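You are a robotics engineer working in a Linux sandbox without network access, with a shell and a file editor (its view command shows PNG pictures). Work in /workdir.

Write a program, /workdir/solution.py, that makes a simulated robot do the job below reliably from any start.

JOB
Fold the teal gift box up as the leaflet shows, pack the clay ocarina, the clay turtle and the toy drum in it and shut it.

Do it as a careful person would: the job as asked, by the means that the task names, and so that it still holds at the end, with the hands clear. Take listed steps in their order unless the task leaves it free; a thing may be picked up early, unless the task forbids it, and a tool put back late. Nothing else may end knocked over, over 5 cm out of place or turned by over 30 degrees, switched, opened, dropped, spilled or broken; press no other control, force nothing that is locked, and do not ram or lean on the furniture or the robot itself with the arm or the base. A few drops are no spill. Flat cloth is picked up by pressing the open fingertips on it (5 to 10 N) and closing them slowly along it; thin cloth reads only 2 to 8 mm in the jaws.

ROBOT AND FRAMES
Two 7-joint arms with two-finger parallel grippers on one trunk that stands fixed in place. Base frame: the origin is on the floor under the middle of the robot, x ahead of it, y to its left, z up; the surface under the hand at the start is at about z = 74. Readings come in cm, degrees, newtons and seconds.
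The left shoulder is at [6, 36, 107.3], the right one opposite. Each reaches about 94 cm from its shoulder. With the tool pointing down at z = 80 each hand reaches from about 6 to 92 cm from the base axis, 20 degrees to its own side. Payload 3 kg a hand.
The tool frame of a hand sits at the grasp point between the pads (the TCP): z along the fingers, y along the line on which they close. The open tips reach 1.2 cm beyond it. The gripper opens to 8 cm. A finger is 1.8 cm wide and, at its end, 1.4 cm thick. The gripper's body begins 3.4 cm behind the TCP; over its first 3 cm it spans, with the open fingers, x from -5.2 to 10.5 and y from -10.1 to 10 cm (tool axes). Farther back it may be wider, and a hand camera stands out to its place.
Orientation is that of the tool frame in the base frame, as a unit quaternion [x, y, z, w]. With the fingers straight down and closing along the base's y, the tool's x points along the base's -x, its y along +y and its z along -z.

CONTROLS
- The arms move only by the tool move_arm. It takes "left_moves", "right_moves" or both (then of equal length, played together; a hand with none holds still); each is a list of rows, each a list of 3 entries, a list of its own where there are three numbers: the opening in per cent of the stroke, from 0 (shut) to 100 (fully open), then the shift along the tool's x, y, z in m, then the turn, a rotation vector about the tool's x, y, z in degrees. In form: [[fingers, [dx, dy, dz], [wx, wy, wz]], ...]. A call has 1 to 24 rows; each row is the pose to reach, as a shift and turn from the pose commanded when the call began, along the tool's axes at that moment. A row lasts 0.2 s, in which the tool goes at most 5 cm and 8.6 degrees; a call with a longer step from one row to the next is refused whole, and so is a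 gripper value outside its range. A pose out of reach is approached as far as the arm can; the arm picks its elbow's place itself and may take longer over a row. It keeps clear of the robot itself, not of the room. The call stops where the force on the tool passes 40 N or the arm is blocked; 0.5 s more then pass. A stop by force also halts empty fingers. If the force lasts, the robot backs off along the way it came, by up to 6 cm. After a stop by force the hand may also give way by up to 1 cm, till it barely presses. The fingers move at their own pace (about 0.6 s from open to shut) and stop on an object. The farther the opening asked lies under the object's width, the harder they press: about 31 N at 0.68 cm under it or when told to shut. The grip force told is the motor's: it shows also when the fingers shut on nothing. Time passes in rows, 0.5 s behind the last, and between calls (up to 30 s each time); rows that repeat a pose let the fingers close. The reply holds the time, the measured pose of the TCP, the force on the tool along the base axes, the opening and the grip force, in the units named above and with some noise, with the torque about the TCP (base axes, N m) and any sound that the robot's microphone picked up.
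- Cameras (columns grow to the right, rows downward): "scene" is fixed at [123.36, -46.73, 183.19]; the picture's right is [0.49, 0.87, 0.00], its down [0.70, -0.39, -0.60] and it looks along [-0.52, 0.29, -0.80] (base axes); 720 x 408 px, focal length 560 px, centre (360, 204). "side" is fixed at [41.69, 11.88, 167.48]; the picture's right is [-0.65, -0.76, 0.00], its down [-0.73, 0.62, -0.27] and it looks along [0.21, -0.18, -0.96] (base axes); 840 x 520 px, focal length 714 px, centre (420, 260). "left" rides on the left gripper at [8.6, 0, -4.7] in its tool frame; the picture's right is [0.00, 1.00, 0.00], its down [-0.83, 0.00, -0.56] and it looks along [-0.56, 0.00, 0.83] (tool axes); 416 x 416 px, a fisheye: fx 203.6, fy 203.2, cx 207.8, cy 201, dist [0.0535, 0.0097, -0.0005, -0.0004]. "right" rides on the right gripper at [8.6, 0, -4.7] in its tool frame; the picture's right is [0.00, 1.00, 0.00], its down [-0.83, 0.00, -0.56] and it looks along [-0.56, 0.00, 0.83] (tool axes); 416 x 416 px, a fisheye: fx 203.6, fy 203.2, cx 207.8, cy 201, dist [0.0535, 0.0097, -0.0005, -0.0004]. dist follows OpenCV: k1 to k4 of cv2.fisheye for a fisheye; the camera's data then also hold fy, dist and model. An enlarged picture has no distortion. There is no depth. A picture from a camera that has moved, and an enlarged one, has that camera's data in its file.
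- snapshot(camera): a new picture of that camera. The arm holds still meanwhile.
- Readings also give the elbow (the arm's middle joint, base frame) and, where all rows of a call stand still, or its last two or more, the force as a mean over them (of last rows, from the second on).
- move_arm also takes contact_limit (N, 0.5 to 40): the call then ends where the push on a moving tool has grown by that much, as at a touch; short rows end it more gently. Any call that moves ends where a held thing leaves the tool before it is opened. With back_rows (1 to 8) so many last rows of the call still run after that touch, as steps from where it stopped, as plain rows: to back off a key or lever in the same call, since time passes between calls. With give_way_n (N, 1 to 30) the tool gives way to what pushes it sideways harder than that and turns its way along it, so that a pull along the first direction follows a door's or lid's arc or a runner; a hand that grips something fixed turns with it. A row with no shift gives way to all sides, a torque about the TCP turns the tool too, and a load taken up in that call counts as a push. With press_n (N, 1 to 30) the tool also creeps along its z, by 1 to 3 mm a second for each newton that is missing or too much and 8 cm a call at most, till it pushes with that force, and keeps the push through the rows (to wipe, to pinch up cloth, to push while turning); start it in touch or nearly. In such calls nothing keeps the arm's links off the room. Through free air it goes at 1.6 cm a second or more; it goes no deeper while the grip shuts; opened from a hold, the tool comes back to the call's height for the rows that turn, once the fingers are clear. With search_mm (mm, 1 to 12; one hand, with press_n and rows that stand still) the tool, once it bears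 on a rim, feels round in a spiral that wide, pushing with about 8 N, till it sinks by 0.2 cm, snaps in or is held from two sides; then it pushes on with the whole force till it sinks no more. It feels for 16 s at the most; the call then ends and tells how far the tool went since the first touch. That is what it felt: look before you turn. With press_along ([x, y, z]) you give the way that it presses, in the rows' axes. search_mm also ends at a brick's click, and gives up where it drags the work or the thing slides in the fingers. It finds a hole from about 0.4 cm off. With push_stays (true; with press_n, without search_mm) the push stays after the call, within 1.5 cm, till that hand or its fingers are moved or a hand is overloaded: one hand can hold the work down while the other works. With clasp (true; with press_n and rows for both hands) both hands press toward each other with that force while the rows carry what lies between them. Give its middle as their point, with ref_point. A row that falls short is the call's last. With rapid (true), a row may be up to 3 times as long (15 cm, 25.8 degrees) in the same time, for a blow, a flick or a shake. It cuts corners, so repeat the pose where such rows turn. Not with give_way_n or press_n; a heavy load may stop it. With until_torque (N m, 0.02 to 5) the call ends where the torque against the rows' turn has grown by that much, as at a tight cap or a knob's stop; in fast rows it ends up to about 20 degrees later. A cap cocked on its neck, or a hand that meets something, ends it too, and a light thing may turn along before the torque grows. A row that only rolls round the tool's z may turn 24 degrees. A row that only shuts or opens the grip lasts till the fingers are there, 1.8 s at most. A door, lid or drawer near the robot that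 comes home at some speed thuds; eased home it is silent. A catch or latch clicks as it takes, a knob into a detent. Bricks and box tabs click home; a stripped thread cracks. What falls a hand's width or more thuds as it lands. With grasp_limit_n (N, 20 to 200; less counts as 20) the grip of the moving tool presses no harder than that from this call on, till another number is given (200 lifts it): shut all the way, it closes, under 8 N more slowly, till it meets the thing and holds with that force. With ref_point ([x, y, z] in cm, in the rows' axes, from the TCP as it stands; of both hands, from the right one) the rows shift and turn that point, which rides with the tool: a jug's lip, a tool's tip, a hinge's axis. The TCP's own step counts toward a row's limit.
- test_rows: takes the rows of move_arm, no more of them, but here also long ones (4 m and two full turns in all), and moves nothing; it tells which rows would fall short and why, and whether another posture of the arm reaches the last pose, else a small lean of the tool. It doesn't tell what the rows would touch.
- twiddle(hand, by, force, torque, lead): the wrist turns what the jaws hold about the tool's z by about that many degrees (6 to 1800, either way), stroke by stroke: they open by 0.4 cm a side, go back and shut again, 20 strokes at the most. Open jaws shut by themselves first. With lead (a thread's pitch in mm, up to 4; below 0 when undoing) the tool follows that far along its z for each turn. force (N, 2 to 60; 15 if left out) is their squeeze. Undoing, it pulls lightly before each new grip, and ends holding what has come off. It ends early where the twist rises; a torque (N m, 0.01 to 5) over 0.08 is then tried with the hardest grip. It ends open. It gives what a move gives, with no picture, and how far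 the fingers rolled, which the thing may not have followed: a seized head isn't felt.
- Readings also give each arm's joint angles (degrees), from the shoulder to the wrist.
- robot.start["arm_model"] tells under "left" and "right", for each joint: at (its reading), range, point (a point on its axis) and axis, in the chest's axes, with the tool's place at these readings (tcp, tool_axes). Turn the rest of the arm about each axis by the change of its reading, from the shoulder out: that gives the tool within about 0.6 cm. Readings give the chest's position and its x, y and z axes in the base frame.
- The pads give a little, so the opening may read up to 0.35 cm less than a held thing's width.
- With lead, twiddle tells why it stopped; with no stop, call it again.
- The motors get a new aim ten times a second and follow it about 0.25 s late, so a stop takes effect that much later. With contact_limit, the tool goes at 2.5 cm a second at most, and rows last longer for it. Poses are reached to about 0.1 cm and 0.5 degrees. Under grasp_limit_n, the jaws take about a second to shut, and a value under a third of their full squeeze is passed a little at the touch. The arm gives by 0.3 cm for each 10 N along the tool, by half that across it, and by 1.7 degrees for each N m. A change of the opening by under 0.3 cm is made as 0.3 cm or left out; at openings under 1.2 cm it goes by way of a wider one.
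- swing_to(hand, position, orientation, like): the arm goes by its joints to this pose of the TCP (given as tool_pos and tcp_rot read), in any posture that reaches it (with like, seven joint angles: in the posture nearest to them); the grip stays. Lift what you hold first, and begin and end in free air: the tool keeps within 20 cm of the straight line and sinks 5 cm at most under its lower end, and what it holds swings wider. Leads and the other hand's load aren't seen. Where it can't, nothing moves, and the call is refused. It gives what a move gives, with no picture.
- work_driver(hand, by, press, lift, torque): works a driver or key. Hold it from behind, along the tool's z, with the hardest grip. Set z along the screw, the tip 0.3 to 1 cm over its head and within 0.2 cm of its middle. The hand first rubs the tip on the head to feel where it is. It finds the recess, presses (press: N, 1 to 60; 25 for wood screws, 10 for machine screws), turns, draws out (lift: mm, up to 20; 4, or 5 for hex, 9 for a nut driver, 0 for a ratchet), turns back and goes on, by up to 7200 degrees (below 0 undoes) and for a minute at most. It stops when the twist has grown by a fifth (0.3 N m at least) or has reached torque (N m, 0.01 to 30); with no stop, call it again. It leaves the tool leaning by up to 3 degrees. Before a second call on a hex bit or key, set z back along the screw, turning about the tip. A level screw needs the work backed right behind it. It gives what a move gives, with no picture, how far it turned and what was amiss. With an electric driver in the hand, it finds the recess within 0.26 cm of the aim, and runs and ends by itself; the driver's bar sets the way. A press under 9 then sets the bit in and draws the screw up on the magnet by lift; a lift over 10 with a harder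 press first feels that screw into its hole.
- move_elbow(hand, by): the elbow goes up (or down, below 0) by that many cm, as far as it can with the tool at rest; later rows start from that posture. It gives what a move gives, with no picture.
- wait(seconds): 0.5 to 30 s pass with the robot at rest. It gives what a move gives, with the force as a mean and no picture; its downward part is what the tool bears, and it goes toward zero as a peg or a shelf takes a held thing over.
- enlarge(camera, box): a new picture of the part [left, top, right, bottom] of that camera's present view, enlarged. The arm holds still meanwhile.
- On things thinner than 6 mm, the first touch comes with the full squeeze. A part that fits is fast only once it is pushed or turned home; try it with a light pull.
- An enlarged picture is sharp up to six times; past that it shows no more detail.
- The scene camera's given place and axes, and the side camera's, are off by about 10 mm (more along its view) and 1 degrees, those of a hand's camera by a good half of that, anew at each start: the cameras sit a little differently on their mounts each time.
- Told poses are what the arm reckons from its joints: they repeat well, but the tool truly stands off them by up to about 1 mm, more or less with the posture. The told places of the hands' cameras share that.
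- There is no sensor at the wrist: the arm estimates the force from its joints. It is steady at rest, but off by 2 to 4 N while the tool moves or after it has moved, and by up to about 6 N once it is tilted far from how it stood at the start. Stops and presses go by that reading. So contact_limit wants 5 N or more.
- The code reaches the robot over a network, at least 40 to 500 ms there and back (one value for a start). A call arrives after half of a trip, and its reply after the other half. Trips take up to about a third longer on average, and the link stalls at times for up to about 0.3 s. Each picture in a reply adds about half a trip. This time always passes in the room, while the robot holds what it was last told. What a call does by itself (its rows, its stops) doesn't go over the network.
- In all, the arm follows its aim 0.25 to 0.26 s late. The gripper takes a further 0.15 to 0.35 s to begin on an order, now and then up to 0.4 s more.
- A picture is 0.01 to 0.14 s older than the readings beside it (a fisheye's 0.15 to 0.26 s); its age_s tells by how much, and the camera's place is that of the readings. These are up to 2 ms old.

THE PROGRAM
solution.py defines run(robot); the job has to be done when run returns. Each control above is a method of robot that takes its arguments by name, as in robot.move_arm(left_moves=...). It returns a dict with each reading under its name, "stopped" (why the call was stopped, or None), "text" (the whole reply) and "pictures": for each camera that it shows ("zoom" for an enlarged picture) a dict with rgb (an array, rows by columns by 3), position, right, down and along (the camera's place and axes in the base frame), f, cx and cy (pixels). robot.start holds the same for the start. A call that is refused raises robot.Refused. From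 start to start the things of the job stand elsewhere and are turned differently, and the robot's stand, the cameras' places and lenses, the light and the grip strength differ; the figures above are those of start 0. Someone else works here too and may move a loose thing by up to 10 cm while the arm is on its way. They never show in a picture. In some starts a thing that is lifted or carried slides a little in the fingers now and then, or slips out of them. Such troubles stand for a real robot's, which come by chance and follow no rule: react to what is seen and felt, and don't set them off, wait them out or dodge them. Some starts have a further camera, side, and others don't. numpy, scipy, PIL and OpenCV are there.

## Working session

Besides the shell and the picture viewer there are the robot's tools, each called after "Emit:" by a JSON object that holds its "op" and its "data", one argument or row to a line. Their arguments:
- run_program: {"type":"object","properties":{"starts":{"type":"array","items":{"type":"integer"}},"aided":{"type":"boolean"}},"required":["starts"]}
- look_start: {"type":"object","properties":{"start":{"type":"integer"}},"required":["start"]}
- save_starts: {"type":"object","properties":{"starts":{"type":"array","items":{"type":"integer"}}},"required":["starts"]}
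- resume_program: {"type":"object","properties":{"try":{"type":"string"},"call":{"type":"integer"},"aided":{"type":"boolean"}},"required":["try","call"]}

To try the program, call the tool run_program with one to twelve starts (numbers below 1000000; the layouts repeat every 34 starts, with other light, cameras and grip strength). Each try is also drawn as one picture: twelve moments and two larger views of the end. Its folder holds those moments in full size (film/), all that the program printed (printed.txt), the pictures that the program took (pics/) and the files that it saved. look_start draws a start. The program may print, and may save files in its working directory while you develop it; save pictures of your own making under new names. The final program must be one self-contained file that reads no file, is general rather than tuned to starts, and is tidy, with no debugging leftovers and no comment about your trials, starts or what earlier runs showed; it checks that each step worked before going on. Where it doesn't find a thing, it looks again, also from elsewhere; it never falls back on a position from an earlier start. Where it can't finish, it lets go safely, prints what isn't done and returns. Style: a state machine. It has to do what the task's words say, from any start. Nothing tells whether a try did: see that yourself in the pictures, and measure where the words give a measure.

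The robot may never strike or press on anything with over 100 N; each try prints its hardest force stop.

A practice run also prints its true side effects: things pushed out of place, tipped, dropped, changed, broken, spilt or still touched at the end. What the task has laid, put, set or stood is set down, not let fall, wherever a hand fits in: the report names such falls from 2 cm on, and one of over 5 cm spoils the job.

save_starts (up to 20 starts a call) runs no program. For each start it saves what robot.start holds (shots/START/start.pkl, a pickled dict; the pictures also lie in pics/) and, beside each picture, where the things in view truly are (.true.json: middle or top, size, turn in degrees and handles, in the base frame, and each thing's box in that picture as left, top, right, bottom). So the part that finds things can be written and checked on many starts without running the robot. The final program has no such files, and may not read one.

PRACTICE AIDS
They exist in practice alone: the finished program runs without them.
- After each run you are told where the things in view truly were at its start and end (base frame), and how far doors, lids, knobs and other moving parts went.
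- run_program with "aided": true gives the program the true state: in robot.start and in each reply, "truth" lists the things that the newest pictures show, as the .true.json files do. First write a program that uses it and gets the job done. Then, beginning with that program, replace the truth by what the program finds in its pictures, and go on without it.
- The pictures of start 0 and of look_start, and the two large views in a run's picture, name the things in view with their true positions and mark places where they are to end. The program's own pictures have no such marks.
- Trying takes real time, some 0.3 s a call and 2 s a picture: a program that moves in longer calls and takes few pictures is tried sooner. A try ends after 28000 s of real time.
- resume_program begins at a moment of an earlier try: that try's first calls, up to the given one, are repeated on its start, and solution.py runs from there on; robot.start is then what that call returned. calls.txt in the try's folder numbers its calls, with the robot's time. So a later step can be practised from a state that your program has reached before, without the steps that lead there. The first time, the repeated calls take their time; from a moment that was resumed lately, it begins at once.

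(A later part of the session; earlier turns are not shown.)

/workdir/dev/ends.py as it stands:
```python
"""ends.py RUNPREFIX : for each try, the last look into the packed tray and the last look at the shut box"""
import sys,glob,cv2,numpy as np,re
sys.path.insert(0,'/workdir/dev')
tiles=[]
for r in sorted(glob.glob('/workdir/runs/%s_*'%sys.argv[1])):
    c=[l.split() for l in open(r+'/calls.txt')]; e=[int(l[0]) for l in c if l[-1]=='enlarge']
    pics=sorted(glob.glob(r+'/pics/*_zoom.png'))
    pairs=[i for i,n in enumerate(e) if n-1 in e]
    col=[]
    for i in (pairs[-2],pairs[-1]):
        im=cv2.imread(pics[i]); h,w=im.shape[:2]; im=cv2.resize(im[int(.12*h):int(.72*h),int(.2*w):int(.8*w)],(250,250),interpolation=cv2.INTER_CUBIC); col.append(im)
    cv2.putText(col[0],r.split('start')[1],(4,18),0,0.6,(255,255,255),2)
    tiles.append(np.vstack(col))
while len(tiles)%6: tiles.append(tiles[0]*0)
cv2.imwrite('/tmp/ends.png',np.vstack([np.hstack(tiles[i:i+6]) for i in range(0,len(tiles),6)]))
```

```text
truly, at the end (base frame, cm): teal gift box middle [59.5, -2.7, 74.1], turned 89.0 degrees; clay ocarina middle [58.0, -5.5, 75.4], turned -156.0 degrees; teal gift box inside top [59.3, -2.7, 74.3], turned 89.0 degrees; clay turtle middle [58.2, 0.3, 75.4], turned -95.0 degrees; toy drum middle [63.1, -2.3, 75.4], turned -151.0 degrees; leaflet middle [67.2, 27.8, 87.3], turned 1.0 degrees; teal gift box right lid wing middle [59.1, 4.4, 77.0], turned to 93.0 degrees (shut 90.0, open 0.0); teal gift box left lid wing middle [58.9, -9.8, 77.0], turned to 93.0 degrees (shut 90.0, open 0.0); teal gift box right side middle [59.6, 5.0, 76.7], turned to 89.7 degrees (shut 90.0, open 0.0); teal gift box left side middle [59.4, -10.3, 76.7], turned to 91.1 degrees (shut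 90.0, open 0.0); teal gift box lid middle [58.8, -2.7, 79.0], turned to 94.7 degrees (shut 90.0, open 0.0); teal gift box right back ear middle [52.7, 2.2, 76.7], turned to 89.5 degrees (shut 90.0, open 0.0); teal gift box left back ear middle [52.6, -7.3, 76.6], turned to 89.5 degrees (shut 90.0, open 0.0); teal gift box wall top middle [66.4, -2.8, 79.2], turned to 90.7 degrees (shut 90.0, open 0.0); teal gift box right front ear middle [66.4, 2.0, 76.7], turned to 89.6 degrees (shut 90.0, open 0.0); teal gift box left front ear middle [66.3, -7.4, 76.6], turned to 89.6 degrees (shut 90.0, open 0.0)
truly, parts that move: teal gift box left side turns from 90 (shut) to 0 (open) degrees: -0 at the start, -0 to 151.5 on the way, 91.1 at the end; teal gift box left back ear turns from 90 (shut) to 0 (open) degrees: 0 at the start, -43.7 to 166.8 on the way, 89.5 at the end; teal gift box left front ear turns from 90 (shut) to 0 (open) degrees: -0 at the start, -43.8 to 162.2 on the way, 89.6 at the end; teal gift box left lid wing turns from 90 (shut) to 0 (open) degrees: 0 at the start, 0 to 172 on the way, 93 at the end; teal gift box back wall turns from 90 (shut) to 0 (open) degrees: -0 at the start, -0.8 to 90.5 on the way, 87.7 at the end; teal gift box front wall turns from 90 (shut) to 0 (open) degrees: -0 at the start, -0 to 90.2 on the way, 89.4 at the end; teal gift box wall top turns from 90 (shut) to 0 (open) degrees: -0 at the start, -0 to 96.9 on the way, 90.7 at the end; teal gift box right lid wing turns from 90 (shut) to 0 (open) degrees: 0 at the start, 0 to 172 on the way, 93 at the end
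The box is folded, packed and shut.

start 302: the program ran to its end; ended at 881 s after 385 calls; force stops 1, the hardest at 40 N; side effects: none; picture: runs/153_start302/film.png
truly, at the start (base frame, cm): teal gift box middle [58.0, -14.1, 74.1], turned 62.0 degrees; clay ocarina middle [75.4, -2.7, 75.1], turned -58.0 degrees; teal gift box inside top [57.9, -14.1, 74.3], turned 62.0 degrees; clay turtle middle [61.0, 5.4, 75.1], turned -116.0 degrees; toy drum middle [52.5, 7.6, 75.1], turned 180.0 degrees; leaflet middle [62.3, 24.2, 87.3], turned -4.0 degrees; teal gift box left side middle [53.2, -23.2, 74.1], turned to -0.0 degrees (shut 90.0, open 0.0); teal gift box left back ear middle [44.7, -18.7, 74.1], turned to 0.0 degrees (shut 90.0, open 0.0); teal gift box left front ear middle [61.9, -27.7, 74.1], turned to -0.0 degrees (shut 90.0, open 0.0); teal gift box back wall middle [49.4, -9.6, 74.1], turned to -0.0 degrees (shut 90.0, open 0.0); teal gift box front wall middle [66.6, -18.7, 74.1], turned to -0.0 degrees (shut 90.0, open 0.0); teal gift box left lid wing middle [36.7, -13.3, 74.1], turned to 0.0 degrees (shut 90.0, open 0.0); teal gift box wall top middle [69.2, -20.0, 74.1], turned to -0.0 degrees (shut 90.0, open 0.0); teal gift box inner wall middle [71.7, -21.3, 74.1], turned to -0.0 degrees (shut 90.0, open 0.0); teal gift box lid middle [41.3, -5.3, 74.1], turned to 0.0 degrees (shut 90.0, open 0.0); teal gift box right back ear middle [54.2, -0.6, 74.1], turned to 0.0 degrees (shut 90.0, open 0.0)
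truly, at the end (base frame, cm): teal gift box middle [58.6, -4.5, 74.1], turned 89.0 degrees; clay ocarina middle [57.2, -7.9, 75.4], turned -93.0 degrees; teal gift box inside top [58.5, -4.5, 74.3], turned 89.0 degrees; clay turtle middle [57.0, -0.9, 75.4], turned 80.0 degrees; toy drum middle [61.9, -3.5, 75.4], turned -37.0 degrees; leaflet middle [62.3, 24.2, 87.3], turned -4.0 degrees; teal gift box left lid wing middle [58.0, -11.6, 77.0], turned to 92.5 degrees (shut 90.0, open 0.0); teal gift box right lid wing middle [58.3, 2.6, 77.0], turned to 92.3 degrees (shut 90.0, open 0.0); teal gift box left side middle [58.4, -12.2, 76.7], turned to 90.4 degrees (shut 90.0, open 0.0); teal gift box right side middle [58.8, 3.1, 76.7], turned to 90.7 degrees (shut 90.0, open 0.0); teal gift box lid middle [57.9, -4.5, 78.9], turned to 95.1 degrees (shut 90.0, open 0.0); teal gift box right back ear middle [51.9, 0.4, 76.7], turned to 89.5 degrees (shut 90.0, open 0.0); teal gift box left back ear middle [51.7, -9.1, 76.7], turned to 89.5 degrees (shut 90.0, open 0.0); teal gift box wall top middle [65.5, -4.7, 79.3], turned to 88.5 degrees (shut 90.0, open 0.0); teal gift box left front ear middle [65.4, -9.4, 76.7], turned to 89.6 degrees (shut 90.0, open 0.0); teal gift box right front ear middle [65.6, 0.0, 76.7], turned to 89.6 degrees (shut 90.0, open 0.0)
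truly, parts that move: teal gift box left side turns from 90 (shut) to 0 (open) degrees: -0 at the start, -0 to 152.7 on the way, 90.4 at the end; teal gift box left back ear turns from 90 (shut) to 0 (open) degrees: 0 at the start, -48 to 163.2 on the way, 89.5 at the end; teal gift box left front ear turns from 90 (shut) to 0 (open) degrees: -0 at the start, -48 to 163 on the way, 89.6 at the end; teal gift box back wall turns from 90 (shut) to 0 (open) degrees: -0 at the start, -0.2 to 90.5 on the way, 87.7 at the end; teal gift box front wall turns from 90 (shut) to 0 (open) degrees: -0 at the start, -0 to 90.5 on the way, 89.4 at the end; teal gift box left lid wing turns from 90 (shut) to 0 (open) degrees: 0 at the start, 0 to 172 on the way, 92.5 at the end; teal gift box wall top turns from 90 (shut) to 0 (open) degrees: -0 at the start, -0 to 98.2 on the way, 88.5 at the end; teal gift box inner wall turns from 90 (shut) to 0 (open) degrees: -0 at the start, -3.4 to 110.8 on the way, 90.7 at the end
The box is folded, packed and shut.

start 303: the program ran to its end; ended at 818 s after 397 calls; force stops 0; side effects: none; picture: runs/153_start303/film.png
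truly, at the start (base frame, cm): teal gift box middle [62.8, -20.4, 74.1], turned 65.0 degrees; clay ocarina middle [61.3, 0.1, 75.1], turned 56.0 degrees; teal gift box inside top [62.6, -20.3, 74.3], turned 65.0 degrees; clay turtle middle [80.0, 6.8, 75.1], turned 36.0 degrees; toy drum middle [70.8, 5.7, 75.1], turned -16.0 degrees; leaflet middle [61.0, 25.0, 87.3], turned 1.0 degrees; teal gift box left back ear middle [49.7, -25.6, 74.1], turned to 0.0 degrees (shut 90.0, open 0.0); teal gift box left lid wing middle [41.5, -20.7, 74.1], turned to 0.0 degrees (shut 90.0, open 0.0); teal gift box left side middle [58.5, -29.7, 74.1], turned to -0.0 degrees (shut 90.0, open 0.0); teal gift box back wall middle [53.9, -16.3, 74.1], turned to -0.0 degrees (shut 90.0, open 0.0); teal gift box lid middle [45.6, -12.5, 74.1], turned to 0.0 degrees (shut 90.0, open 0.0); teal gift box lid flap middle [37.6, -8.9, 74.1], turned to 0.0 degrees (shut 90.0, open 0.0); teal gift box left front ear middle [67.4, -33.7, 74.1], turned to -0.0 degrees (shut 90.0, open 0.0); teal gift box right lid wing middle [49.1, -4.1, 74.1], turned to 0.0 degrees (shut 90.0, open 0.0); teal gift box right back ear middle [58.2, -7.1, 74.1], turned to 0.0 degrees (shut 90.0, open 0.0); teal gift box front wall middle [71.6, -24.4, 74.1], turned to -0.0 degrees (shut 90.0, open 0.0)
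truly, at the end (base frame, cm): teal gift box middle [57.5, -6.2, 74.1], turned 89.0 degrees; clay ocarina middle [56.4, -9.8, 75.4], turned 56.0 degrees; teal gift box inside top [57.4, -6.2, 74.3], turned 89.0 degrees; clay turtle middle [56.2, -2.7, 75.4], turned 85.0 degrees; toy drum middle [60.8, -6.4, 75.4], turned 39.0 degrees; leaflet middle [61.0, 25.0, 87.3], turned 1.0 degrees; teal gift box right lid wing middle [57.2, 1.0, 77.0], turned to 90.8 degrees (shut 90.0, open 0.0); teal gift box right side middle [57.7, 1.5, 76.7], turned to 89.8 degrees (shut 90.0, open 0.0); teal gift box left lid wing middle [56.9, -13.3, 77.0], turned to 91.3 degrees (shut 90.0, open 0.0); teal gift box left side middle [57.4, -13.8, 76.7], turned to 91.3 degrees (shut 90.0, open 0.0); teal gift box lid middle [56.8, -6.2, 78.9], turned to 95.1 degrees (shut 90.0, open 0.0); teal gift box right back ear middle [50.8, -1.3, 76.7], turned to 89.5 degrees (shut 90.0, open 0.0); teal gift box wall top middle [64.4, -6.3, 79.3], turned to 82.5 degrees (shut 90.0, open 0.0); teal gift box right front ear middle [64.5, -1.6, 76.7], turned to 89.6 degrees (shut 90.0, open 0.0); teal gift box left back ear middle [50.6, -10.8, 76.6], turned to 89.5 degrees (shut 90.0, open 0.0); teal gift box left front ear middle [64.3, -11.0, 76.6], turned to 89.6 degrees (shut 90.0, open 0.0)
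truly, parts that move: teal gift box left back ear turns from 90 (shut) to 0 (open) degrees: 0 at the start, -51.2 to 164.4 on the way, 89.5 at the end; teal gift box left lid wing turns from 90 (shut) to 0 (open) degrees: 0 at the start, 0 to 171.3 on the way, 91.3 at the end; teal gift box left side turns from 90 (shut) to 0 (open) degrees: -0 at the start, -0 to 153.5 on the way, 91.3 at the end; teal gift box back wall turns from 90 (shut) to 0 (open) degrees: -0 at the start, -0.2 to 90.5 on the way, 86.6 at the end; teal gift box lid turns from 90 (shut) to 0 (open) degrees: 0 at the start, -0.7 to 95.1 on the way, 95.1 at the end; teal gift box lid flap turns from 90 (shut) to 0 (open) degrees: 0 at the start, 0 to 107.7 on the way, 84.6 at the end; teal gift box left front ear turns from 90 (shut) to 0 (open) degrees: -0 at the start, -51.2 to 161 on the way, 89.6 at the end; teal gift box right lid wing turns from 90 (shut) to 0 (open) degrees: 0 at the start, 0 to 171.4 on the way, 90.8 at the end
Trouble with pack: the fingers met something beside the clay turtle
Trouble with pack: the toy drum is not where it was seen
The box is folded, packed and shut.

start 304: the program ran to its end; ended at 828 s after 393 calls; force stops 0; side effects: none; picture: runs/153_start304/film.png
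truly, at the start (base frame, cm): teal gift box middle [62.4, -11.9, 74.1], turned 68.0 degrees; clay ocarina middle [53.5, 12.7, 75.1], turned -72.0 degrees; teal gift box inside top [62.2, -11.8, 74.3], turned 68.0 degrees; clay turtle middle [72.9, 5.3, 75.1], turned -174.0 degrees; toy drum middle [60.9, 13.1, 75.1], turned -83.0 degrees; leaflet middle [60.5, 28.2, 87.3], turned 2.0 degrees; teal gift box left side middle [58.5, -21.3, 74.1], turned to -0.0 degrees (shut 90.0, open 0.0); teal gift box left back ear middle [49.6, -17.7, 74.1], turned to 0.0 degrees (shut 90.0, open 0.0); teal gift box back wall middle [53.4, -8.2, 74.1], turned to -0.0 degrees (shut 90.0, open 0.0); teal gift box left front ear middle [67.5, -25.0, 74.1], turned to -0.0 degrees (shut 90.0, open 0.0); teal gift box left lid wing middle [41.1, -13.1, 74.1], turned to 0.0 degrees (shut 90.0, open 0.0); teal gift box front wall middle [71.4, -15.6, 74.1], turned to -0.0 degrees (shut 90.0, open 0.0); teal gift box lid middle [44.9, -4.7, 74.1], turned to 0.0 degrees (shut 90.0, open 0.0); teal gift box wall top middle [74.1, -16.7, 74.1], turned to -0.0 degrees (shut 90.0, open 0.0); teal gift box right side middle [66.2, -2.4, 74.1], turned to -0.0 degrees (shut 90.0, open 0.0); teal gift box right back ear middle [57.3, 1.2, 74.1], turned to 0.0 degrees (shut 90.0, open 0.0)
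truly, at the end (base frame, cm): teal gift box middle [59.0, -3.5, 74.1], turned 89.0 degrees; clay ocarina middle [57.6, -6.5, 75.4], turned 74.0 degrees; teal gift box inside top [58.9, -3.5, 74.3], turned 89.0 degrees; clay turtle middle [57.5, -0.1, 75.4], turned 99.0 degrees; toy drum middle [61.8, -3.6, 75.4], turned -155.0 degrees; leaflet middle [60.5, 28.2, 87.3], turned 2.0 degrees; teal gift box left lid wing middle [58.5, -10.7, 77.0], turned to 91.1 degrees (shut 90.0, open 0.0); teal gift box right lid wing middle [58.6, 3.7, 77.0], turned to 91.0 degrees (shut 90.0, open 0.0); teal gift box left side middle [58.9, -11.1, 76.7], turned to 90.8 degrees (shut 90.0, open 0.0); teal gift box right side middle [59.1, 4.1, 76.7], turned to 89.8 degrees (shut 90.0, open 0.0); teal gift box lid middle [58.3, -3.5, 78.9], turned to 95.0 degrees (shut 90.0, open 0.0); teal gift box right back ear middle [52.2, 1.4, 76.7], turned to 89.5 degrees (shut 90.0, open 0.0); teal gift box wall top middle [65.9, -3.6, 79.3], turned to 84.1 degrees (shut 90.0, open 0.0); teal gift box left back ear middle [52.1, -8.2, 76.7], turned to 89.5 degrees (shut 90.0, open 0.0); teal gift box left front ear middle [65.8, -8.3, 76.7], turned to 89.6 degrees (shut 90.0, open 0.0); teal gift box right front ear middle [65.9, 1.1, 76.7], turned to 89.6 degrees (shut 90.0, open 0.0)
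truly, parts that move: teal gift box left side turns from 90 (shut) to 0 (open) degrees: -0 at the start, -0 to 156.4 on the way, 90.8 at the end; teal gift box left back ear turns from 90 (shut) to 0 (open) degrees: 0 at the start, -59.5 to 165.2 on the way, 89.5 at the end; teal gift box back wall turns from 90 (shut) to 0 (open) degrees: -0 at the start, -0.6 to 90.5 on the way, 87.7 at the end; teal gift box left front ear turns from 90 (shut) to 0 (open) degrees: -0 at the start, -62.6 to 162.8 on the way, 89.6 at the end; teal gift box left lid wing turns from 90 (shut) to 0 (open) degrees: 0 at the start, 0 to 171.5 on the way, 91.1 at the end; teal gift box front wall turns from 90 (shut) to 0 (open) degrees: -0 at the start, -0 to 90 on the way, 89.5 at the end; teal gift box lid turns from 90 (shut) to 0 (open) degrees: 0 at the start, -0.7 to 95 on the way, 95 at the end; teal gift box wall top turns from 90 (shut) to 0 (open) degrees: -0 at the start, -0 to 97.6 on the way, 84.1 at the end
The box is folded, packed and shut.

start 305: the program ran to its end; ended at 886 s after 397 calls; force stops 0; side effects: none; picture: runs/153_start305/film.png
truly, at the start (base frame, cm): teal gift box middle [61.6, -11.3, 74.1], turned 101.0 degrees; clay ocarina middle [84.2, 8.9, 75.1], turned -1.0 degrees; teal gift box inside top [61.5, -11.4, 74.3], turned 101.0 degrees; clay turtle middle [69.8, 7.9, 75.1], turned -84.0 degrees; toy drum middle [61.7, 6.6, 75.1], turned -178.0 degrees; teal gift box left back ear middle [54.1, -23.2, 74.1], turned to 0.0 degrees (shut 90.0, open 0.0); teal gift box back wall middle [52.1, -13.2, 74.1], turned to -0.0 degrees (shut 90.0, open 0.0); leaflet middle [68.6, 23.1, 87.3], turned 2.0 degrees; teal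 gift box left side middle [63.6, -21.4, 74.1], turned to -0.0 degrees (shut 90.0, open 0.0); teal gift box left lid wing middle [44.5, -24.0, 74.1], turned to 0.0 degrees (shut 90.0, open 0.0); teal gift box lid middle [43.0, -14.9, 74.1], turned to 0.0 degrees (shut 90.0, open 0.0); teal gift box right back ear middle [50.2, -3.2, 74.1], turned to 0.0 degrees (shut 90.0, open 0.0); teal gift box left front ear middle [73.1, -19.5, 74.1], turned to -0.0 degrees (shut 90.0, open 0.0); teal gift box front wall middle [71.2, -9.5, 74.1], turned to -0.0 degrees (shut 90.0, open 0.0); teal gift box right side middle [59.7, -1.3, 74.1], turned to -0.0 degrees (shut 90.0, open 0.0); teal gift box wall top middle [74.0, -8.9, 74.1], turned to -0.0 degrees (shut 90.0, open 0.0)
truly, at the end (base frame, cm): teal gift box middle [58.9, -3.3, 74.1], turned 90.0 degrees; clay ocarina middle [57.1, -5.8, 75.4], turned -116.0 degrees; teal gift box inside top [58.7, -3.3, 74.3], turned 90.0 degrees; clay turtle middle [57.2, 0.3, 75.4], turned 90.0 degrees; toy drum middle [61.5, -2.6, 75.4], turned 93.0 degrees; leaflet middle [69.6, 23.2, 87.3], turned 2.0 degrees; teal gift box left lid wing middle [58.4, -10.5, 77.1], turned to 91.1 degrees (shut 90.0, open 0.0); teal gift box right lid wing middle [58.5, 3.8, 77.1], turned to 90.9 degrees (shut 90.0, open 0.0); teal gift box left side middle [58.9, -11.0, 76.7], turned to 90.3 degrees (shut 90.0, open 0.0); teal gift box right side middle [59.0, 4.3, 76.7], turned to 90.4 degrees (shut 90.0, open 0.0); teal gift box lid middle [58.2, -3.3, 79.0], turned to 94.5 degrees (shut 90.0, open 0.0); teal gift box wall top middle [65.8, -3.4, 79.3], turned to 84.1 degrees (shut 90.0, open 0.0); teal gift box left back ear middle [52.0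, -8.1, 76.7], turned to 89.5 degrees (shut 90.0, open 0.0); teal gift box right back ear middle [52.1, 1.5, 76.7], turned to 89.5 degrees (shut 90.0, open 0.0); teal gift box left front ear middle [65.7, -8.1, 76.7], turned to 89.6 degrees (shut 90.0, open 0.0); teal gift box right front ear middle [65.8, 1.3, 76.7], turned to 89.6 degrees (shut 90.0, open 0.0)
truly, parts that move: teal gift box left back ear turns from 90 (shut) to 0 (open) degrees: 0 at the start, -44.7 to 162 on the way, 89.5 at the end; teal gift box back wall turns from 90 (shut) to 0 (open) degrees: -0 at the start, -0.3 to 90.5 on the way, 86.6 at the end; teal gift box left side turns from 90 (shut) to 0 (open) degrees: -0 at the start, -0 to 151.7 on the way, 90.3 at the end; teal gift box left lid wing turns from 90 (shut) to 0 (open) degrees: 0 at the start, 0 to 171.4 on the way, 91.1 at the end; teal gift box lid turns from 90 (shut) to 0 (open) degrees: 0 at the start, -0.7 to 94.5 on the way, 94.5 at the end; teal gift box right back ear turns from 90 (shut) to 0 (open) degrees: 0 at the start, -42.3 to 161.8 on the way, 89.5 at the end; teal gift box left front ear turns from 90 (shut) to 0 (open) degrees: -0 at the start, -44.7 to 162.3 on the way, 89.6 at the end; teal gift box front wall turns from 90 (shut) to 0 (open) degrees: -0 at the start, -0 to 90.5 on the way, 89.5 at the end
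The box is folded, packed and shut.

start 306: the program ran to its end; ended at 828 s after 390 calls; force stops 1, the hardest at 46 N; side effects: none; picture: runs/153_start306/film.png
truly, at the start (base frame, cm): teal gift box middle [58.2, -15.0, 74.1], turned -91.0 degrees; clay ocarina middle [72.7, 8.8, 75.1], turned -10.0 degrees; teal gift box inside top [58.4, -15.0, 74.3], turned -91.0 degrees; clay turtle middle [60.0, 6.8, 75.1], turned 84.0 degrees; toy drum middle [53.0, 8.3, 75.1], turned 108.0 degrees; leaflet middle [56.7, 23.9, 87.3], turned 1.0 degrees; teal gift box right front ear middle [48.3, -25.0, 74.1], turned to -0.0 degrees (shut 90.0, open 0.0); teal gift box front wall middle [48.5, -14.8, 74.1], turned to -0.0 degrees (shut 90.0, open 0.0); teal gift box wall top middle [45.6, -14.7, 74.1], turned to -0.0 degrees (shut 90.0, open 0.0); teal gift box inner wall middle [42.8, -14.7, 74.1], turned to 0.0 degrees (shut 90.0, open 0.0); teal gift box right side middle [58.0, -25.2, 74.1], turned to -0.0 degrees (shut 90.0, open 0.0); teal gift box left front ear middle [48.7, -4.6, 74.1], turned to -0.0 degrees (shut 90.0, open 0.0); teal gift box left side middle [58.5, -4.8, 74.1], turned to -0.0 degrees (shut 90.0, open 0.0); teal gift box left back ear middle [68.2, -5.1, 74.1], turned to 0.0 degrees (shut 90.0, open 0.0); teal gift box right back ear middle [67.7, -25.4, 74.1], turned to 0.0 degrees (shut 90.0, open 0.0); teal gift box back wall middle [68.0, -15.3, 74.1], turned to -0.0 degrees (shut 90.0, open 0.0)
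truly, at the end (base frame, cm): teal gift box middle [56.6, -7.3, 74.1], turned 90.0 degrees; clay ocarina middle [54.9, -4.5, 75.4], turned 125.0 degrees; teal gift box inside top [56.5, -7.3, 74.3], turned 90.0 degrees; clay turtle middle [54.9, -10.4, 75.4], turned -121.0 degrees; toy drum middle [59.6, -7.1, 75.4], turned 169.0 degrees; leaflet middle [56.7, 23.9, 87.3], turned 1.0 degrees; teal gift box right lid wing middle [56.2, -0.1, 77.1], turned to 90.9 degrees (shut 90.0, open 0.0); teal gift box left lid wing middle [56.1, -14.4, 77.1], turned to 90.5 degrees (shut 90.0, open 0.0); teal gift box right side middle [56.7, 0.4, 76.7], turned to 89.6 degrees (shut 90.0, open 0.0); teal gift box left side middle [56.6, -14.9, 76.7], turned to 91.2 degrees (shut 90.0, open 0.0); teal gift box lid middle [55.9, -7.3, 79.0], turned to 94.2 degrees (shut 90.0, open 0.0); teal gift box right back ear middle [49.8, -2.4, 76.7], turned to 89.5 degrees (shut 90.0, open 0.0); teal gift box wall top middle [63.5, -7.3, 79.3], turned to 83.4 degrees (shut 90.0, open 0.0); teal gift box left back ear middle [49.8, -12.0, 76.6], turned to 89.5 degrees (shut 90.0, open 0.0); teal gift box right front ear middle [63.5, -2.6, 76.7], turned to 89.6 degrees (shut 90.0, open 0.0); teal gift box left front ear middle [63.4, -12.0, 76.6], turned to 89.6 degrees (shut 90.0, open 0.0)
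truly, parts that move: teal gift box right front ear turns from 90 (shut) to 0 (open) degrees: -0 at the start, -53.3 to 163.1 on the way, 89.6 at the end; teal gift box front wall turns from 90 (shut) to 0 (open) degrees: -0 at the start, -0 to 90.1 on the way, 89.5 at the end; teal gift box wall top turns from 90 (shut) to 0 (open) degrees: -0 at the start, -0 to 97.7 on the way, 83.4 at the end; teal gift box inner wall turns from 90 (shut) to 0 (open) degrees: 0 at the start, -3.3 to 107.4 on the way, 95.7 at the end; teal gift box right side turns from 90 (shut) to 0 (open) degrees: -0 at the start, -0 to 154.2 on the way, 89.6 at the end; teal gift box left front ear turns from 90 (shut) to 0 (open) degrees: -0 at the start, -43.2 to 163.2 on the way, 89.6 at the end; teal gift box left side turns from 90 (shut) to 0 (open) degrees: -0 at the start, -0 to 151.3 on the way, 91.2 at the end; teal gift box left back ear turns from 90 (shut) to 0 (open) degrees: 0 at the start, -43.2 to 161.7 on the way, 89.5 at the end
Trouble with pack: the toy drum was missed
Trouble with pack: stopped in row 1 (right hand): the force on the tool passed its limit at 46 N (the readings are from after the stop); the commanded pose is now the measured one
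The box is folded, packed and shut.

start 307: the program ran to its end; ended at 818 s after 372 calls; force stops 0; side effects: none; picture: runs/153_start307/film.png
truly, at the start (base frame, cm): teal gift box middle [67.4, -13.9, 74.1], turned 68.0 degrees; clay ocarina middle [76.5, 2.9, 75.1], turned -22.0 degrees; teal gift box inside top [67.3, -13.8, 74.3], turned 68.0 degrees; clay turtle middle [64.3, 7.5, 75.1], turned 23.0 degrees; toy drum middle [52.4, 9.5, 75.1], turned 103.0 degrees; teal gift box left back ear middle [54.7, -19.8, 74.1], turned to 0.0 degrees (shut 90.0, open 0.0); leaflet middle [60.0, 24.4, 87.3], turned -2.0 degrees; teal gift box left lid wing middle [46.2, -15.3, 74.1], turned to 0.0 degrees (shut 90.0, open 0.0); teal gift box left side middle [63.7, -23.4, 74.1], turned to -0.0 degrees (shut 90.0, open 0.0); teal gift box back wall middle [58.4, -10.3, 74.1], turned to -0.0 degrees (shut 90.0, open 0.0); teal gift box lid middle [49.9, -6.9, 74.1], turned to 0.0 degrees (shut 90.0, open 0.0); teal gift box lid flap middle [41.7, -3.7, 74.1], turned to 0.0 degrees (shut 90.0, open 0.0); teal gift box left front ear middle [72.7, -27.0, 74.1], turned to -0.0 degrees (shut 90.0, open 0.0); teal gift box right lid wing middle [52.9, 1.7, 74.1], turned to 0.0 degrees (shut 90.0, open 0.0); teal gift box right back ear middle [62.2, -0.9, 74.1], turned to 0.0 degrees (shut 90.0, open 0.0); teal gift box front wall middle [76.5, -17.5, 74.1], turned to -0.0 degrees (shut 90.0, open 0.0)
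truly, at the end (base frame, cm): teal gift box middle [58.5, -4.5, 74.1], turned 89.0 degrees; clay ocarina middle [57.1, -7.2, 75.4], turned -89.0 degrees; teal gift box inside top [58.3, -4.5, 74.3], turned 89.0 degrees; clay turtle middle [57.0, -1.8, 75.4], turned -114.0 degrees; toy drum middle [61.5, -3.9, 75.4], turned -5.0 degrees; leaflet middle [60.0, 24.4, 87.3], turned -2.0 degrees; teal gift box left lid wing middle [57.9, -11.6, 77.0], turned to 91.9 degrees (shut 90.0, open 0.0); teal gift box right lid wing middle [58.1, 2.6, 77.0], turned to 91.5 degrees (shut 90.0, open 0.0); teal gift box left side middle [58.4, -12.1, 76.7], turned to 91.0 degrees (shut 90.0, open 0.0); teal gift box right side middle [58.6, 3.1, 76.7], turned to 91.0 degrees (shut 90.0, open 0.0); teal gift box lid middle [57.8, -4.5, 78.9], turned to 95.1 degrees (shut 90.0, open 0.0); teal gift box wall top middle [65.3, -4.6, 79.3], turned to 86.1 degrees (shut 90.0, open 0.0); teal gift box left back ear middle [51.6, -9.2, 76.6], turned to 89.5 degrees (shut 90.0, open 0.0); teal gift box right back ear middle [51.7, 0.3, 76.7], turned to 89.5 degrees (shut 90.0, open 0.0); teal gift box left front ear middle [65.3, -9.3, 76.7], turned to 89.6 degrees (shut 90.0, open 0.0); teal gift box right front ear middle [65.4, 0.1, 76.7], turned to 89.6 degrees (shut 90.0, open 0.0)
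truly, parts that move: teal gift box left back ear turns from 90 (shut) to 0 (open) degrees: 0 at the start, -45.8 to 167.3 on the way, 89.5 at the end; teal gift box left lid wing turns from 90 (shut) to 0 (open) degrees: 0 at the start, 0 to 172 on the way, 91.9 at the end; teal gift box left side turns from 90 (shut) to 0 (open) degrees: -0 at the start, -0 to 152 on the way, 91 at the end; teal gift box back wall turns from 90 (shut) to 0 (open) degrees: -0 at the start, -0.2 to 90.5 on the way, 87.7 at the end; teal gift box lid turns from 90 (shut) to 0 (open) degrees: 0 at the start, -0.7 to 95.1 on the way, 95.1 at the end; teal gift box lid flap turns from 90 (shut) to 0 (open) degrees: 0 at the start, 0 to 105.2 on the way, 84.6 at the end; teal gift box left front ear turns from 90 (shut) to 0 (open) degrees: -0 at the start, -45.9 to 163.8 on the way, 89.6 at the end; teal gift box right lid wing turns from 90 (shut) to 0 (open) degrees: 0 at the start, 0 to 171.3 on the way, 91.5 at the end
The box is folded, packed and shut.
```

```bash
cd /workdir; python3 dev/ends.py 153; cmp solution.py dev/final_v7.py && echo same; cmp solution.py runs/153_start296/solution.py && echo ran; grep -n -i "open(\|pickle\|truth\|start [0-9]\|trial\|debug\|imwrite" solution.py; grep "^  32[0-9]" runs/152_start295/log.txt | sed 's/ q \[.*\] \[.*\]//' | cut -c1-150
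```

```text
same
ran
492:            trial = build(values)
493:            gaps = np.concatenate([view.gaps(trial, pick) for view, pick in zip(views, picks)]) / slack
  320 t665 pick_up/send  L(-3.24 1.36 3.67|-1 0 0|7.4) 
  321 t667 touch/send*  L(-4.14 1.60 1.65|-1 1 -0|7.4) 
  322 t670 grip/send  L(-4.02 1.65 1.67|-0 -0 -1|3.7) 
  323 t673 carry/send  L(-2.39 3.67 8.66|0 0 -2|3.7) MOVED ocarina -2.0 1.2 
  324 t675 carry/send  L(-2.38 3.48 3.50|1 0 -1|3.7) 
  325 t677 touch/send*  L(-2.39 3.39 1.98|-0 -0 4|3.1) box -0.3 -0.1 t0  stopped in row 10 (left hand): the force on the tool passed its limit at 40 N
  326 t678 touch/send*  L(-2.39 3.39 2.45|-0 1 2|0.0) box -0.4 -0.1 t0 
  327 t680 free/send  L(-2.32 3.45 5.33|-1 1 -1|0.0) box -0.4 -0.1 t0 
  328 t681 free/send  R(-23.09 18.06 38.04|0 -1 -1|7.8) box -0.4 -0.1 t0 
  329 t682 rise/send  L(0.37 3.43 15.99|-1 -0 -1|0.0) R(-23.08 18.06 38.00|0 -1 0|7.8) box -0.4 -0.1 t0 
```

View /tmp/ends.png

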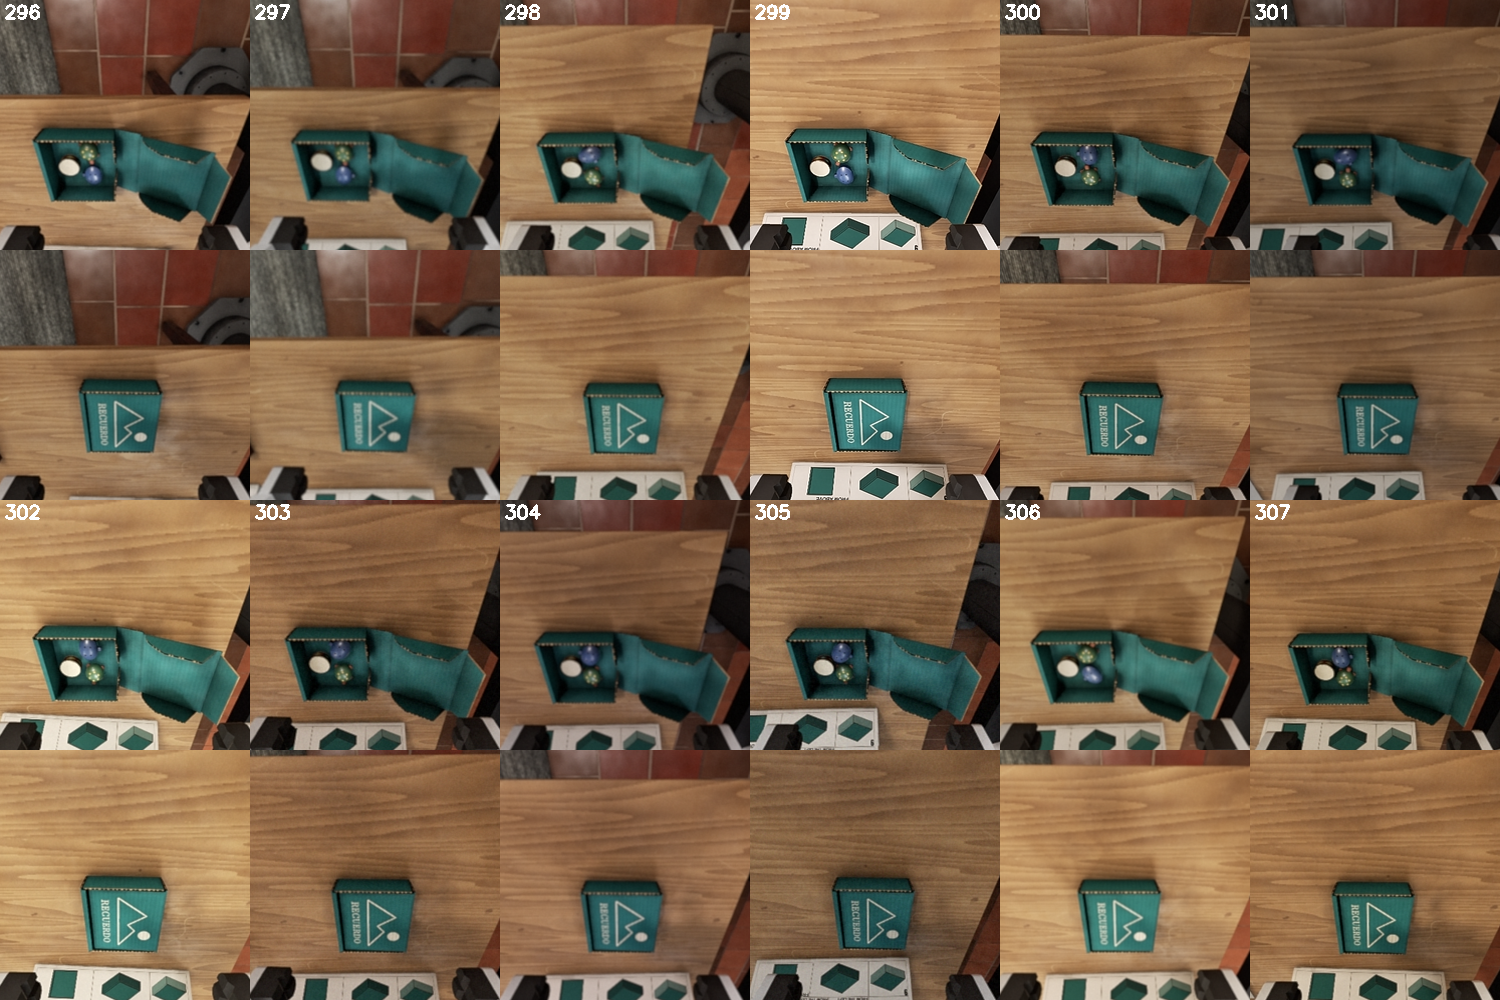

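Emit:
{"op": "run_program", "data": {
  "starts": [318,319,320,321,322,323,324,325,326,327,328,329],
  "aided": false
}}

```text
start 318: the program ran to its end; ended at 949 s after 412 calls; force stops 0; side effects: none; picture: runs/154_start318/film.png
truly, at the start (base frame, cm): teal gift box middle [67.3, -9.9, 74.1], turned 112.0 degrees; clay ocarina middle [76.1, 12.0, 75.1], turned -167.0 degrees; teal gift box inside top [67.1, -9.9, 74.3], turned 112.0 degrees; clay turtle middle [38.9, 10.4, 75.1], turned -169.0 degrees; toy drum middle [55.1, 8.5, 75.1], turned 104.0 degrees; leaflet middle [53.4, 29.8, 87.3], turned -1.0 degrees; teal gift box left lid wing middle [52.7, -25.4, 74.1], turned to 0.0 degrees (shut 90.0, open 0.0); teal gift box left back ear middle [62.0, -22.9, 74.1], turned to 0.0 degrees (shut 90.0, open 0.0); teal gift box lid middle [49.7, -16.8, 74.1], turned to 0.0 degrees (shut 90.0, open 0.0); teal gift box back wall middle [58.2, -13.4, 74.1], turned to -0.0 degrees (shut 90.0, open 0.0); teal gift box left side middle [71.0, -19.4, 74.1], turned to -0.0 degrees (shut 90.0, open 0.0); teal gift box lid flap middle [41.6, -20.0, 74.1], turned to 0.0 degrees (shut 90.0, open 0.0); teal gift box right lid wing middle [46.0, -8.5, 74.1], turned to 0.0 degrees (shut 90.0, open 0.0); teal gift box left front ear middle [80.1, -15.8, 74.1], turned to -0.0 degrees (shut 90.0, open 0.0); teal gift box right back ear middle [54.5, -3.9, 74.1], turned to 0.0 degrees (shut 90.0, open 0.0); teal gift box right side middle [63.5, -0.4, 74.1], turned to -0.0 degrees (shut 90.0, open 0.0)
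truly, at the end (base frame, cm): teal gift box middle [58.4, -4.4, 74.1], turned 89.0 degrees; clay ocarina middle [56.9, -7.2, 75.4], turned -146.0 degrees; teal gift box inside top [58.2, -4.4, 74.3], turned 89.0 degrees; clay turtle middle [56.8, -1.9, 75.4], turned -119.0 degrees; toy drum middle [61.7, -3.8, 75.4], turned -144.0 degrees; teal gift box right lid wing middle [58.0, 2.8, 77.0], turned to 91.9 degrees (shut 90.0, open 0.0); teal gift box left lid wing middle [57.8, -11.5, 77.0], turned to 92.3 degrees (shut 90.0, open 0.0); teal gift box right side middle [58.5, 3.2, 76.7], turned to 91.4 degrees (shut 90.0, open 0.0); teal gift box left side middle [58.3, -12.0, 76.7], turned to 91.1 degrees (shut 90.0, open 0.0); leaflet middle [53.4, 29.8, 87.3], turned -1.0 degrees; teal gift box lid middle [57.7, -4.3, 78.9], turned to 95.1 degrees (shut 90.0, open 0.0); teal gift box right back ear middle [51.6, 0.5, 76.6], turned to 89.5 degrees (shut 90.0, open 0.0); teal gift box wall top middle [65.2, -4.5, 79.3], turned to 83.0 degrees (shut 90.0, open 0.0); teal gift box left back ear middle [51.5, -9.0, 76.6], turned to 89.5 degrees (shut 90.0, open 0.0); teal gift box left front ear middle [65.1, -9.1, 76.6], turned to 89.6 degrees (shut 90.0, open 0.0); teal gift box right front ear middle [65.3, 0.2, 76.6], turned to 89.6 degrees (shut 90.0, open 0.0)
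truly, parts that move: teal gift box left lid wing turns from 90 (shut) to 0 (open) degrees: 0 at the start, 0 to 171.2 on the way, 92.3 at the end; teal gift box left back ear turns from 90 (shut) to 0 (open) degrees: 0 at the start, -50.9 to 164 on the way, 89.5 at the end; teal gift box lid turns from 90 (shut) to 0 (open) degrees: 0 at the start, -0.6 to 95.1 on the way, 95.1 at the end; teal gift box back wall turns from 90 (shut) to 0 (open) degrees: -0 at the start, -0.8 to 90.5 on the way, 87.7 at the end; teal gift box left side turns from 90 (shut) to 0 (open) degrees: -0 at the start, -0 to 153.5 on the way, 91.1 at the end; teal gift box lid flap turns from 90 (shut) to 0 (open) degrees: 0 at the start, 0 to 111.5 on the way, 84.6 at the end; teal gift box right lid wing turns from 90 (shut) to 0 (open) degrees: 0 at the start, 0 to 171.1 on the way, 91.9 at the end; teal gift box left front ear turns from 90 (shut) to 0 (open) degrees: -0 at the start, -50.9 to 159.4 on the way, 89.6 at the end
Trouble with pack: the clay ocarina was missed
Trouble with pack: the clay ocarina is not where it was seen
The box is folded, packed and shut.

start 319: the program ran to its end; ended at 995 s after 473 calls; force stops 0; side effects: none; picture: runs/154_start319/film.png
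truly, at the start (base frame, cm): teal gift box middle [59.4, -13.5, 74.1], turned 119.0 degrees; clay ocarina middle [81.0, 2.2, 75.1], turned -158.0 degrees; teal gift box inside top [59.2, -13.5, 74.3], turned 119.0 degrees; clay turtle middle [57.2, 5.9, 75.1], turned -14.0 degrees; toy drum middle [41.5, 2.3, 75.1], turned -47.0 degrees; teal gift box back wall middle [50.9, -18.2, 74.1], turned to -0.0 degrees (shut 90.0, open 0.0); leaflet middle [54.8, 28.2, 87.3], turned -3.0 degrees; teal gift box lid middle [42.8, -22.6, 74.1], turned to -0.0 degrees (shut 90.0, open 0.0); teal gift box left back ear middle [55.8, -27.1, 74.1], turned to 0.0 degrees (shut 90.0, open 0.0); teal gift box left lid wing middle [46.9, -30.7, 74.1], turned to 0.0 degrees (shut 90.0, open 0.0); teal gift box right back ear middle [46.0, -9.2, 74.1], turned to 0.0 degrees (shut 90.0, open 0.0); teal gift box right lid wing middle [38.1, -14.7, 74.1], turned to 0.0 degrees (shut 90.0, open 0.0); teal gift box left side middle [64.3, -22.4, 74.1], turned to -0.0 degrees (shut 90.0, open 0.0); teal gift box lid flap middle [35.1, -26.8, 74.1], turned to 0.0 degrees (shut 90.0, open 0.0); teal gift box right side middle [54.5, -4.5, 74.1], turned to -0.0 degrees (shut 90.0, open 0.0); teal gift box front wall middle [67.9, -8.8, 74.1], turned to -0.0 degrees (shut 90.0, open 0.0)
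truly, at the end (base frame, cm): teal gift box middle [57.1, -7.0, 74.1], turned 89.0 degrees; clay ocarina middle [55.6, -10.3, 75.4], turned -91.0 degrees; teal gift box inside top [57.0, -7.0, 74.3], turned 89.0 degrees; clay turtle middle [55.6, -4.9, 75.4], turned -87.0 degrees; toy drum middle [60.3, -7.1, 75.4], turned -82.0 degrees; teal gift box right lid wing middle [56.8, 0.2, 77.0], turned to 90.4 degrees (shut 90.0, open 0.0); teal gift box right side middle [57.2, 0.6, 76.7], turned to 89.7 degrees (shut 90.0, open 0.0); teal gift box left lid wing middle [56.6, -14.2, 77.0], turned to 90.9 degrees (shut 90.0, open 0.0); teal gift box left side middle [57.0, -14.7, 76.7], turned to 90.3 degrees (shut 90.0, open 0.0); teal gift box lid middle [56.4, -7.0, 78.9], turned to 95.1 degrees (shut 90.0, open 0.0); teal gift box right back ear middle [50.4, -2.1, 76.7], turned to 89.5 degrees (shut 90.0, open 0.0); leaflet middle [54.8, 28.2, 87.3], turned -3.0 degrees; teal gift box wall top middle [64.0, -7.1, 79.3], turned to 84.9 degrees (shut 90.0, open 0.0); teal gift box left back ear middle [50.2, -11.7, 76.7], turned to 89.5 degrees (shut 90.0, open 0.0); teal gift box right front ear middle [64.1, -2.4, 76.7], turned to 89.6 degrees (shut 90.0, open 0.0); teal gift box left front ear middle [63.9, -11.8, 76.7], turned to 89.6 degrees (shut 90.0, open 0.0)
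truly, parts that move: teal gift box back wall turns from 90 (shut) to 0 (open) degrees: -0 at the start, -0.5 to 90.5 on the way, 87.7 at the end; teal gift box lid turns from 90 (shut) to 0 (open) degrees: -0 at the start, -0.8 to 95.1 on the way, 95.1 at the end; teal gift box left back ear turns from 90 (shut) to 0 (open) degrees: 0 at the start, -47.3 to 164.2 on the way, 89.5 at the end; teal gift box left lid wing turns from 90 (shut) to 0 (open) degrees: 0 at the start, 0 to 171.3 on the way, 90.9 at the end; teal gift box right back ear turns from 90 (shut) to 0 (open) degrees: 0 at the start, -45.1 to 161.9 on the way, 89.5 at the end; teal gift box right lid wing turns from 90 (shut) to 0 (open) degrees: 0 at the start, 0 to 170.6 on the way, 90.4 at the end; teal gift box left side turns from 90 (shut) to 0 (open) degrees: -0 at the start, -0 to 152.5 on the way, 90.3 at the end; teal gift box lid flap turns from 90 (shut) to 0 (open) degrees: 0 at the start, 0 to 109.7 on the way, 84.6 at the end
The box is folded, packed and shut.

start 320: the program ran to its end; ended at 896 s after 413 calls; force stops 0; side effects: none; picture: runs/154_start320/film.png
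truly, at the start (base frame, cm): teal gift box middle [65.2, -20.1, 74.1], turned 82.0 degrees; clay ocarina middle [85.2, -8.9, 75.1], turned 157.0 degrees; teal gift box inside top [65.1, -20.1, 74.3], turned 82.0 degrees; clay turtle middle [74.4, 0.4, 75.1], turned -6.0 degrees; toy drum middle [56.7, 1.0, 75.1], turned -29.0 degrees; leaflet middle [68.0, 18.8, 87.3], turned -3.0 degrees; teal gift box left lid wing middle [44.9, -26.4, 74.1], turned to 0.0 degrees (shut 90.0, open 0.0); teal gift box left back ear middle [54.2, -28.8, 74.1], turned to 0.0 degrees (shut 90.0, open 0.0); teal gift box lid middle [46.5, -17.4, 74.1], turned to 0.0 degrees (shut 90.0, open 0.0); teal gift box lid flap middle [37.9, -16.1, 74.1], turned to 0.0 degrees (shut 90.0, open 0.0); teal gift box back wall middle [55.6, -18.7, 74.1], turned to -0.0 degrees (shut 90.0, open 0.0); teal gift box right back ear middle [57.1, -8.6, 74.1], turned to 0.0 degrees (shut 90.0, open 0.0); teal gift box left side middle [63.8, -30.2, 74.1], turned to -0.0 degrees (shut 90.0, open 0.0); teal gift box right side middle [66.7, -10.0, 74.1], turned to -0.0 degrees (shut 90.0, open 0.0); teal gift box right lid wing middle [47.5, -8.3, 74.1], turned to 0.0 degrees (shut 90.0, open 0.0); teal gift box right front ear middle [76.3, -11.4, 74.1], turned to -0.0 degrees (shut 90.0, open 0.0)
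truly, at the end (base frame, cm): teal gift box middle [57.4, -6.5, 74.1], turned 90.0 degrees; clay ocarina middle [56.1, -9.2, 75.4], turned -103.0 degrees; teal gift box inside top [57.2, -6.5, 74.3], turned 90.0 degrees; clay turtle middle [56.1, -3.1, 75.4], turned 95.0 degrees; toy drum middle [61.0, -5.9, 75.4], turned 69.0 degrees; leaflet middle [68.0, 18.8, 87.3], turned -3.0 degrees; teal gift box right lid wing middle [57.0, 0.7, 77.0], turned to 91.1 degrees (shut 90.0, open 0.0); teal gift box left lid wing middle [56.8, -13.6, 77.0], turned to 91.7 degrees (shut 90.0, open 0.0); teal gift box right side middle [57.4, 1.2, 76.7], turned to 90.6 degrees (shut 90.0, open 0.0); teal gift box left side middle [57.3, -14.1, 76.7], turned to 90.9 degrees (shut 90.0, open 0.0); teal gift box lid middle [56.7, -6.5, 78.9], turned to 95.0 degrees (shut 90.0, open 0.0); teal gift box right back ear middle [50.6, -1.6, 76.7], turned to 89.5 degrees (shut 90.0, open 0.0); teal gift box wall top middle [64.2, -6.5, 79.3], turned to 84.5 degrees (shut 90.0, open 0.0); teal gift box left back ear middle [50.5, -11.2, 76.7], turned to 89.5 degrees (shut 90.0, open 0.0); teal gift box right front ear middle [64.3, -1.8, 76.7], turned to 89.6 degrees (shut 90.0, open 0.0); teal gift box left front ear middle [64.2, -11.2, 76.7], turned to 89.6 degrees (shut 90.0, open 0.0)
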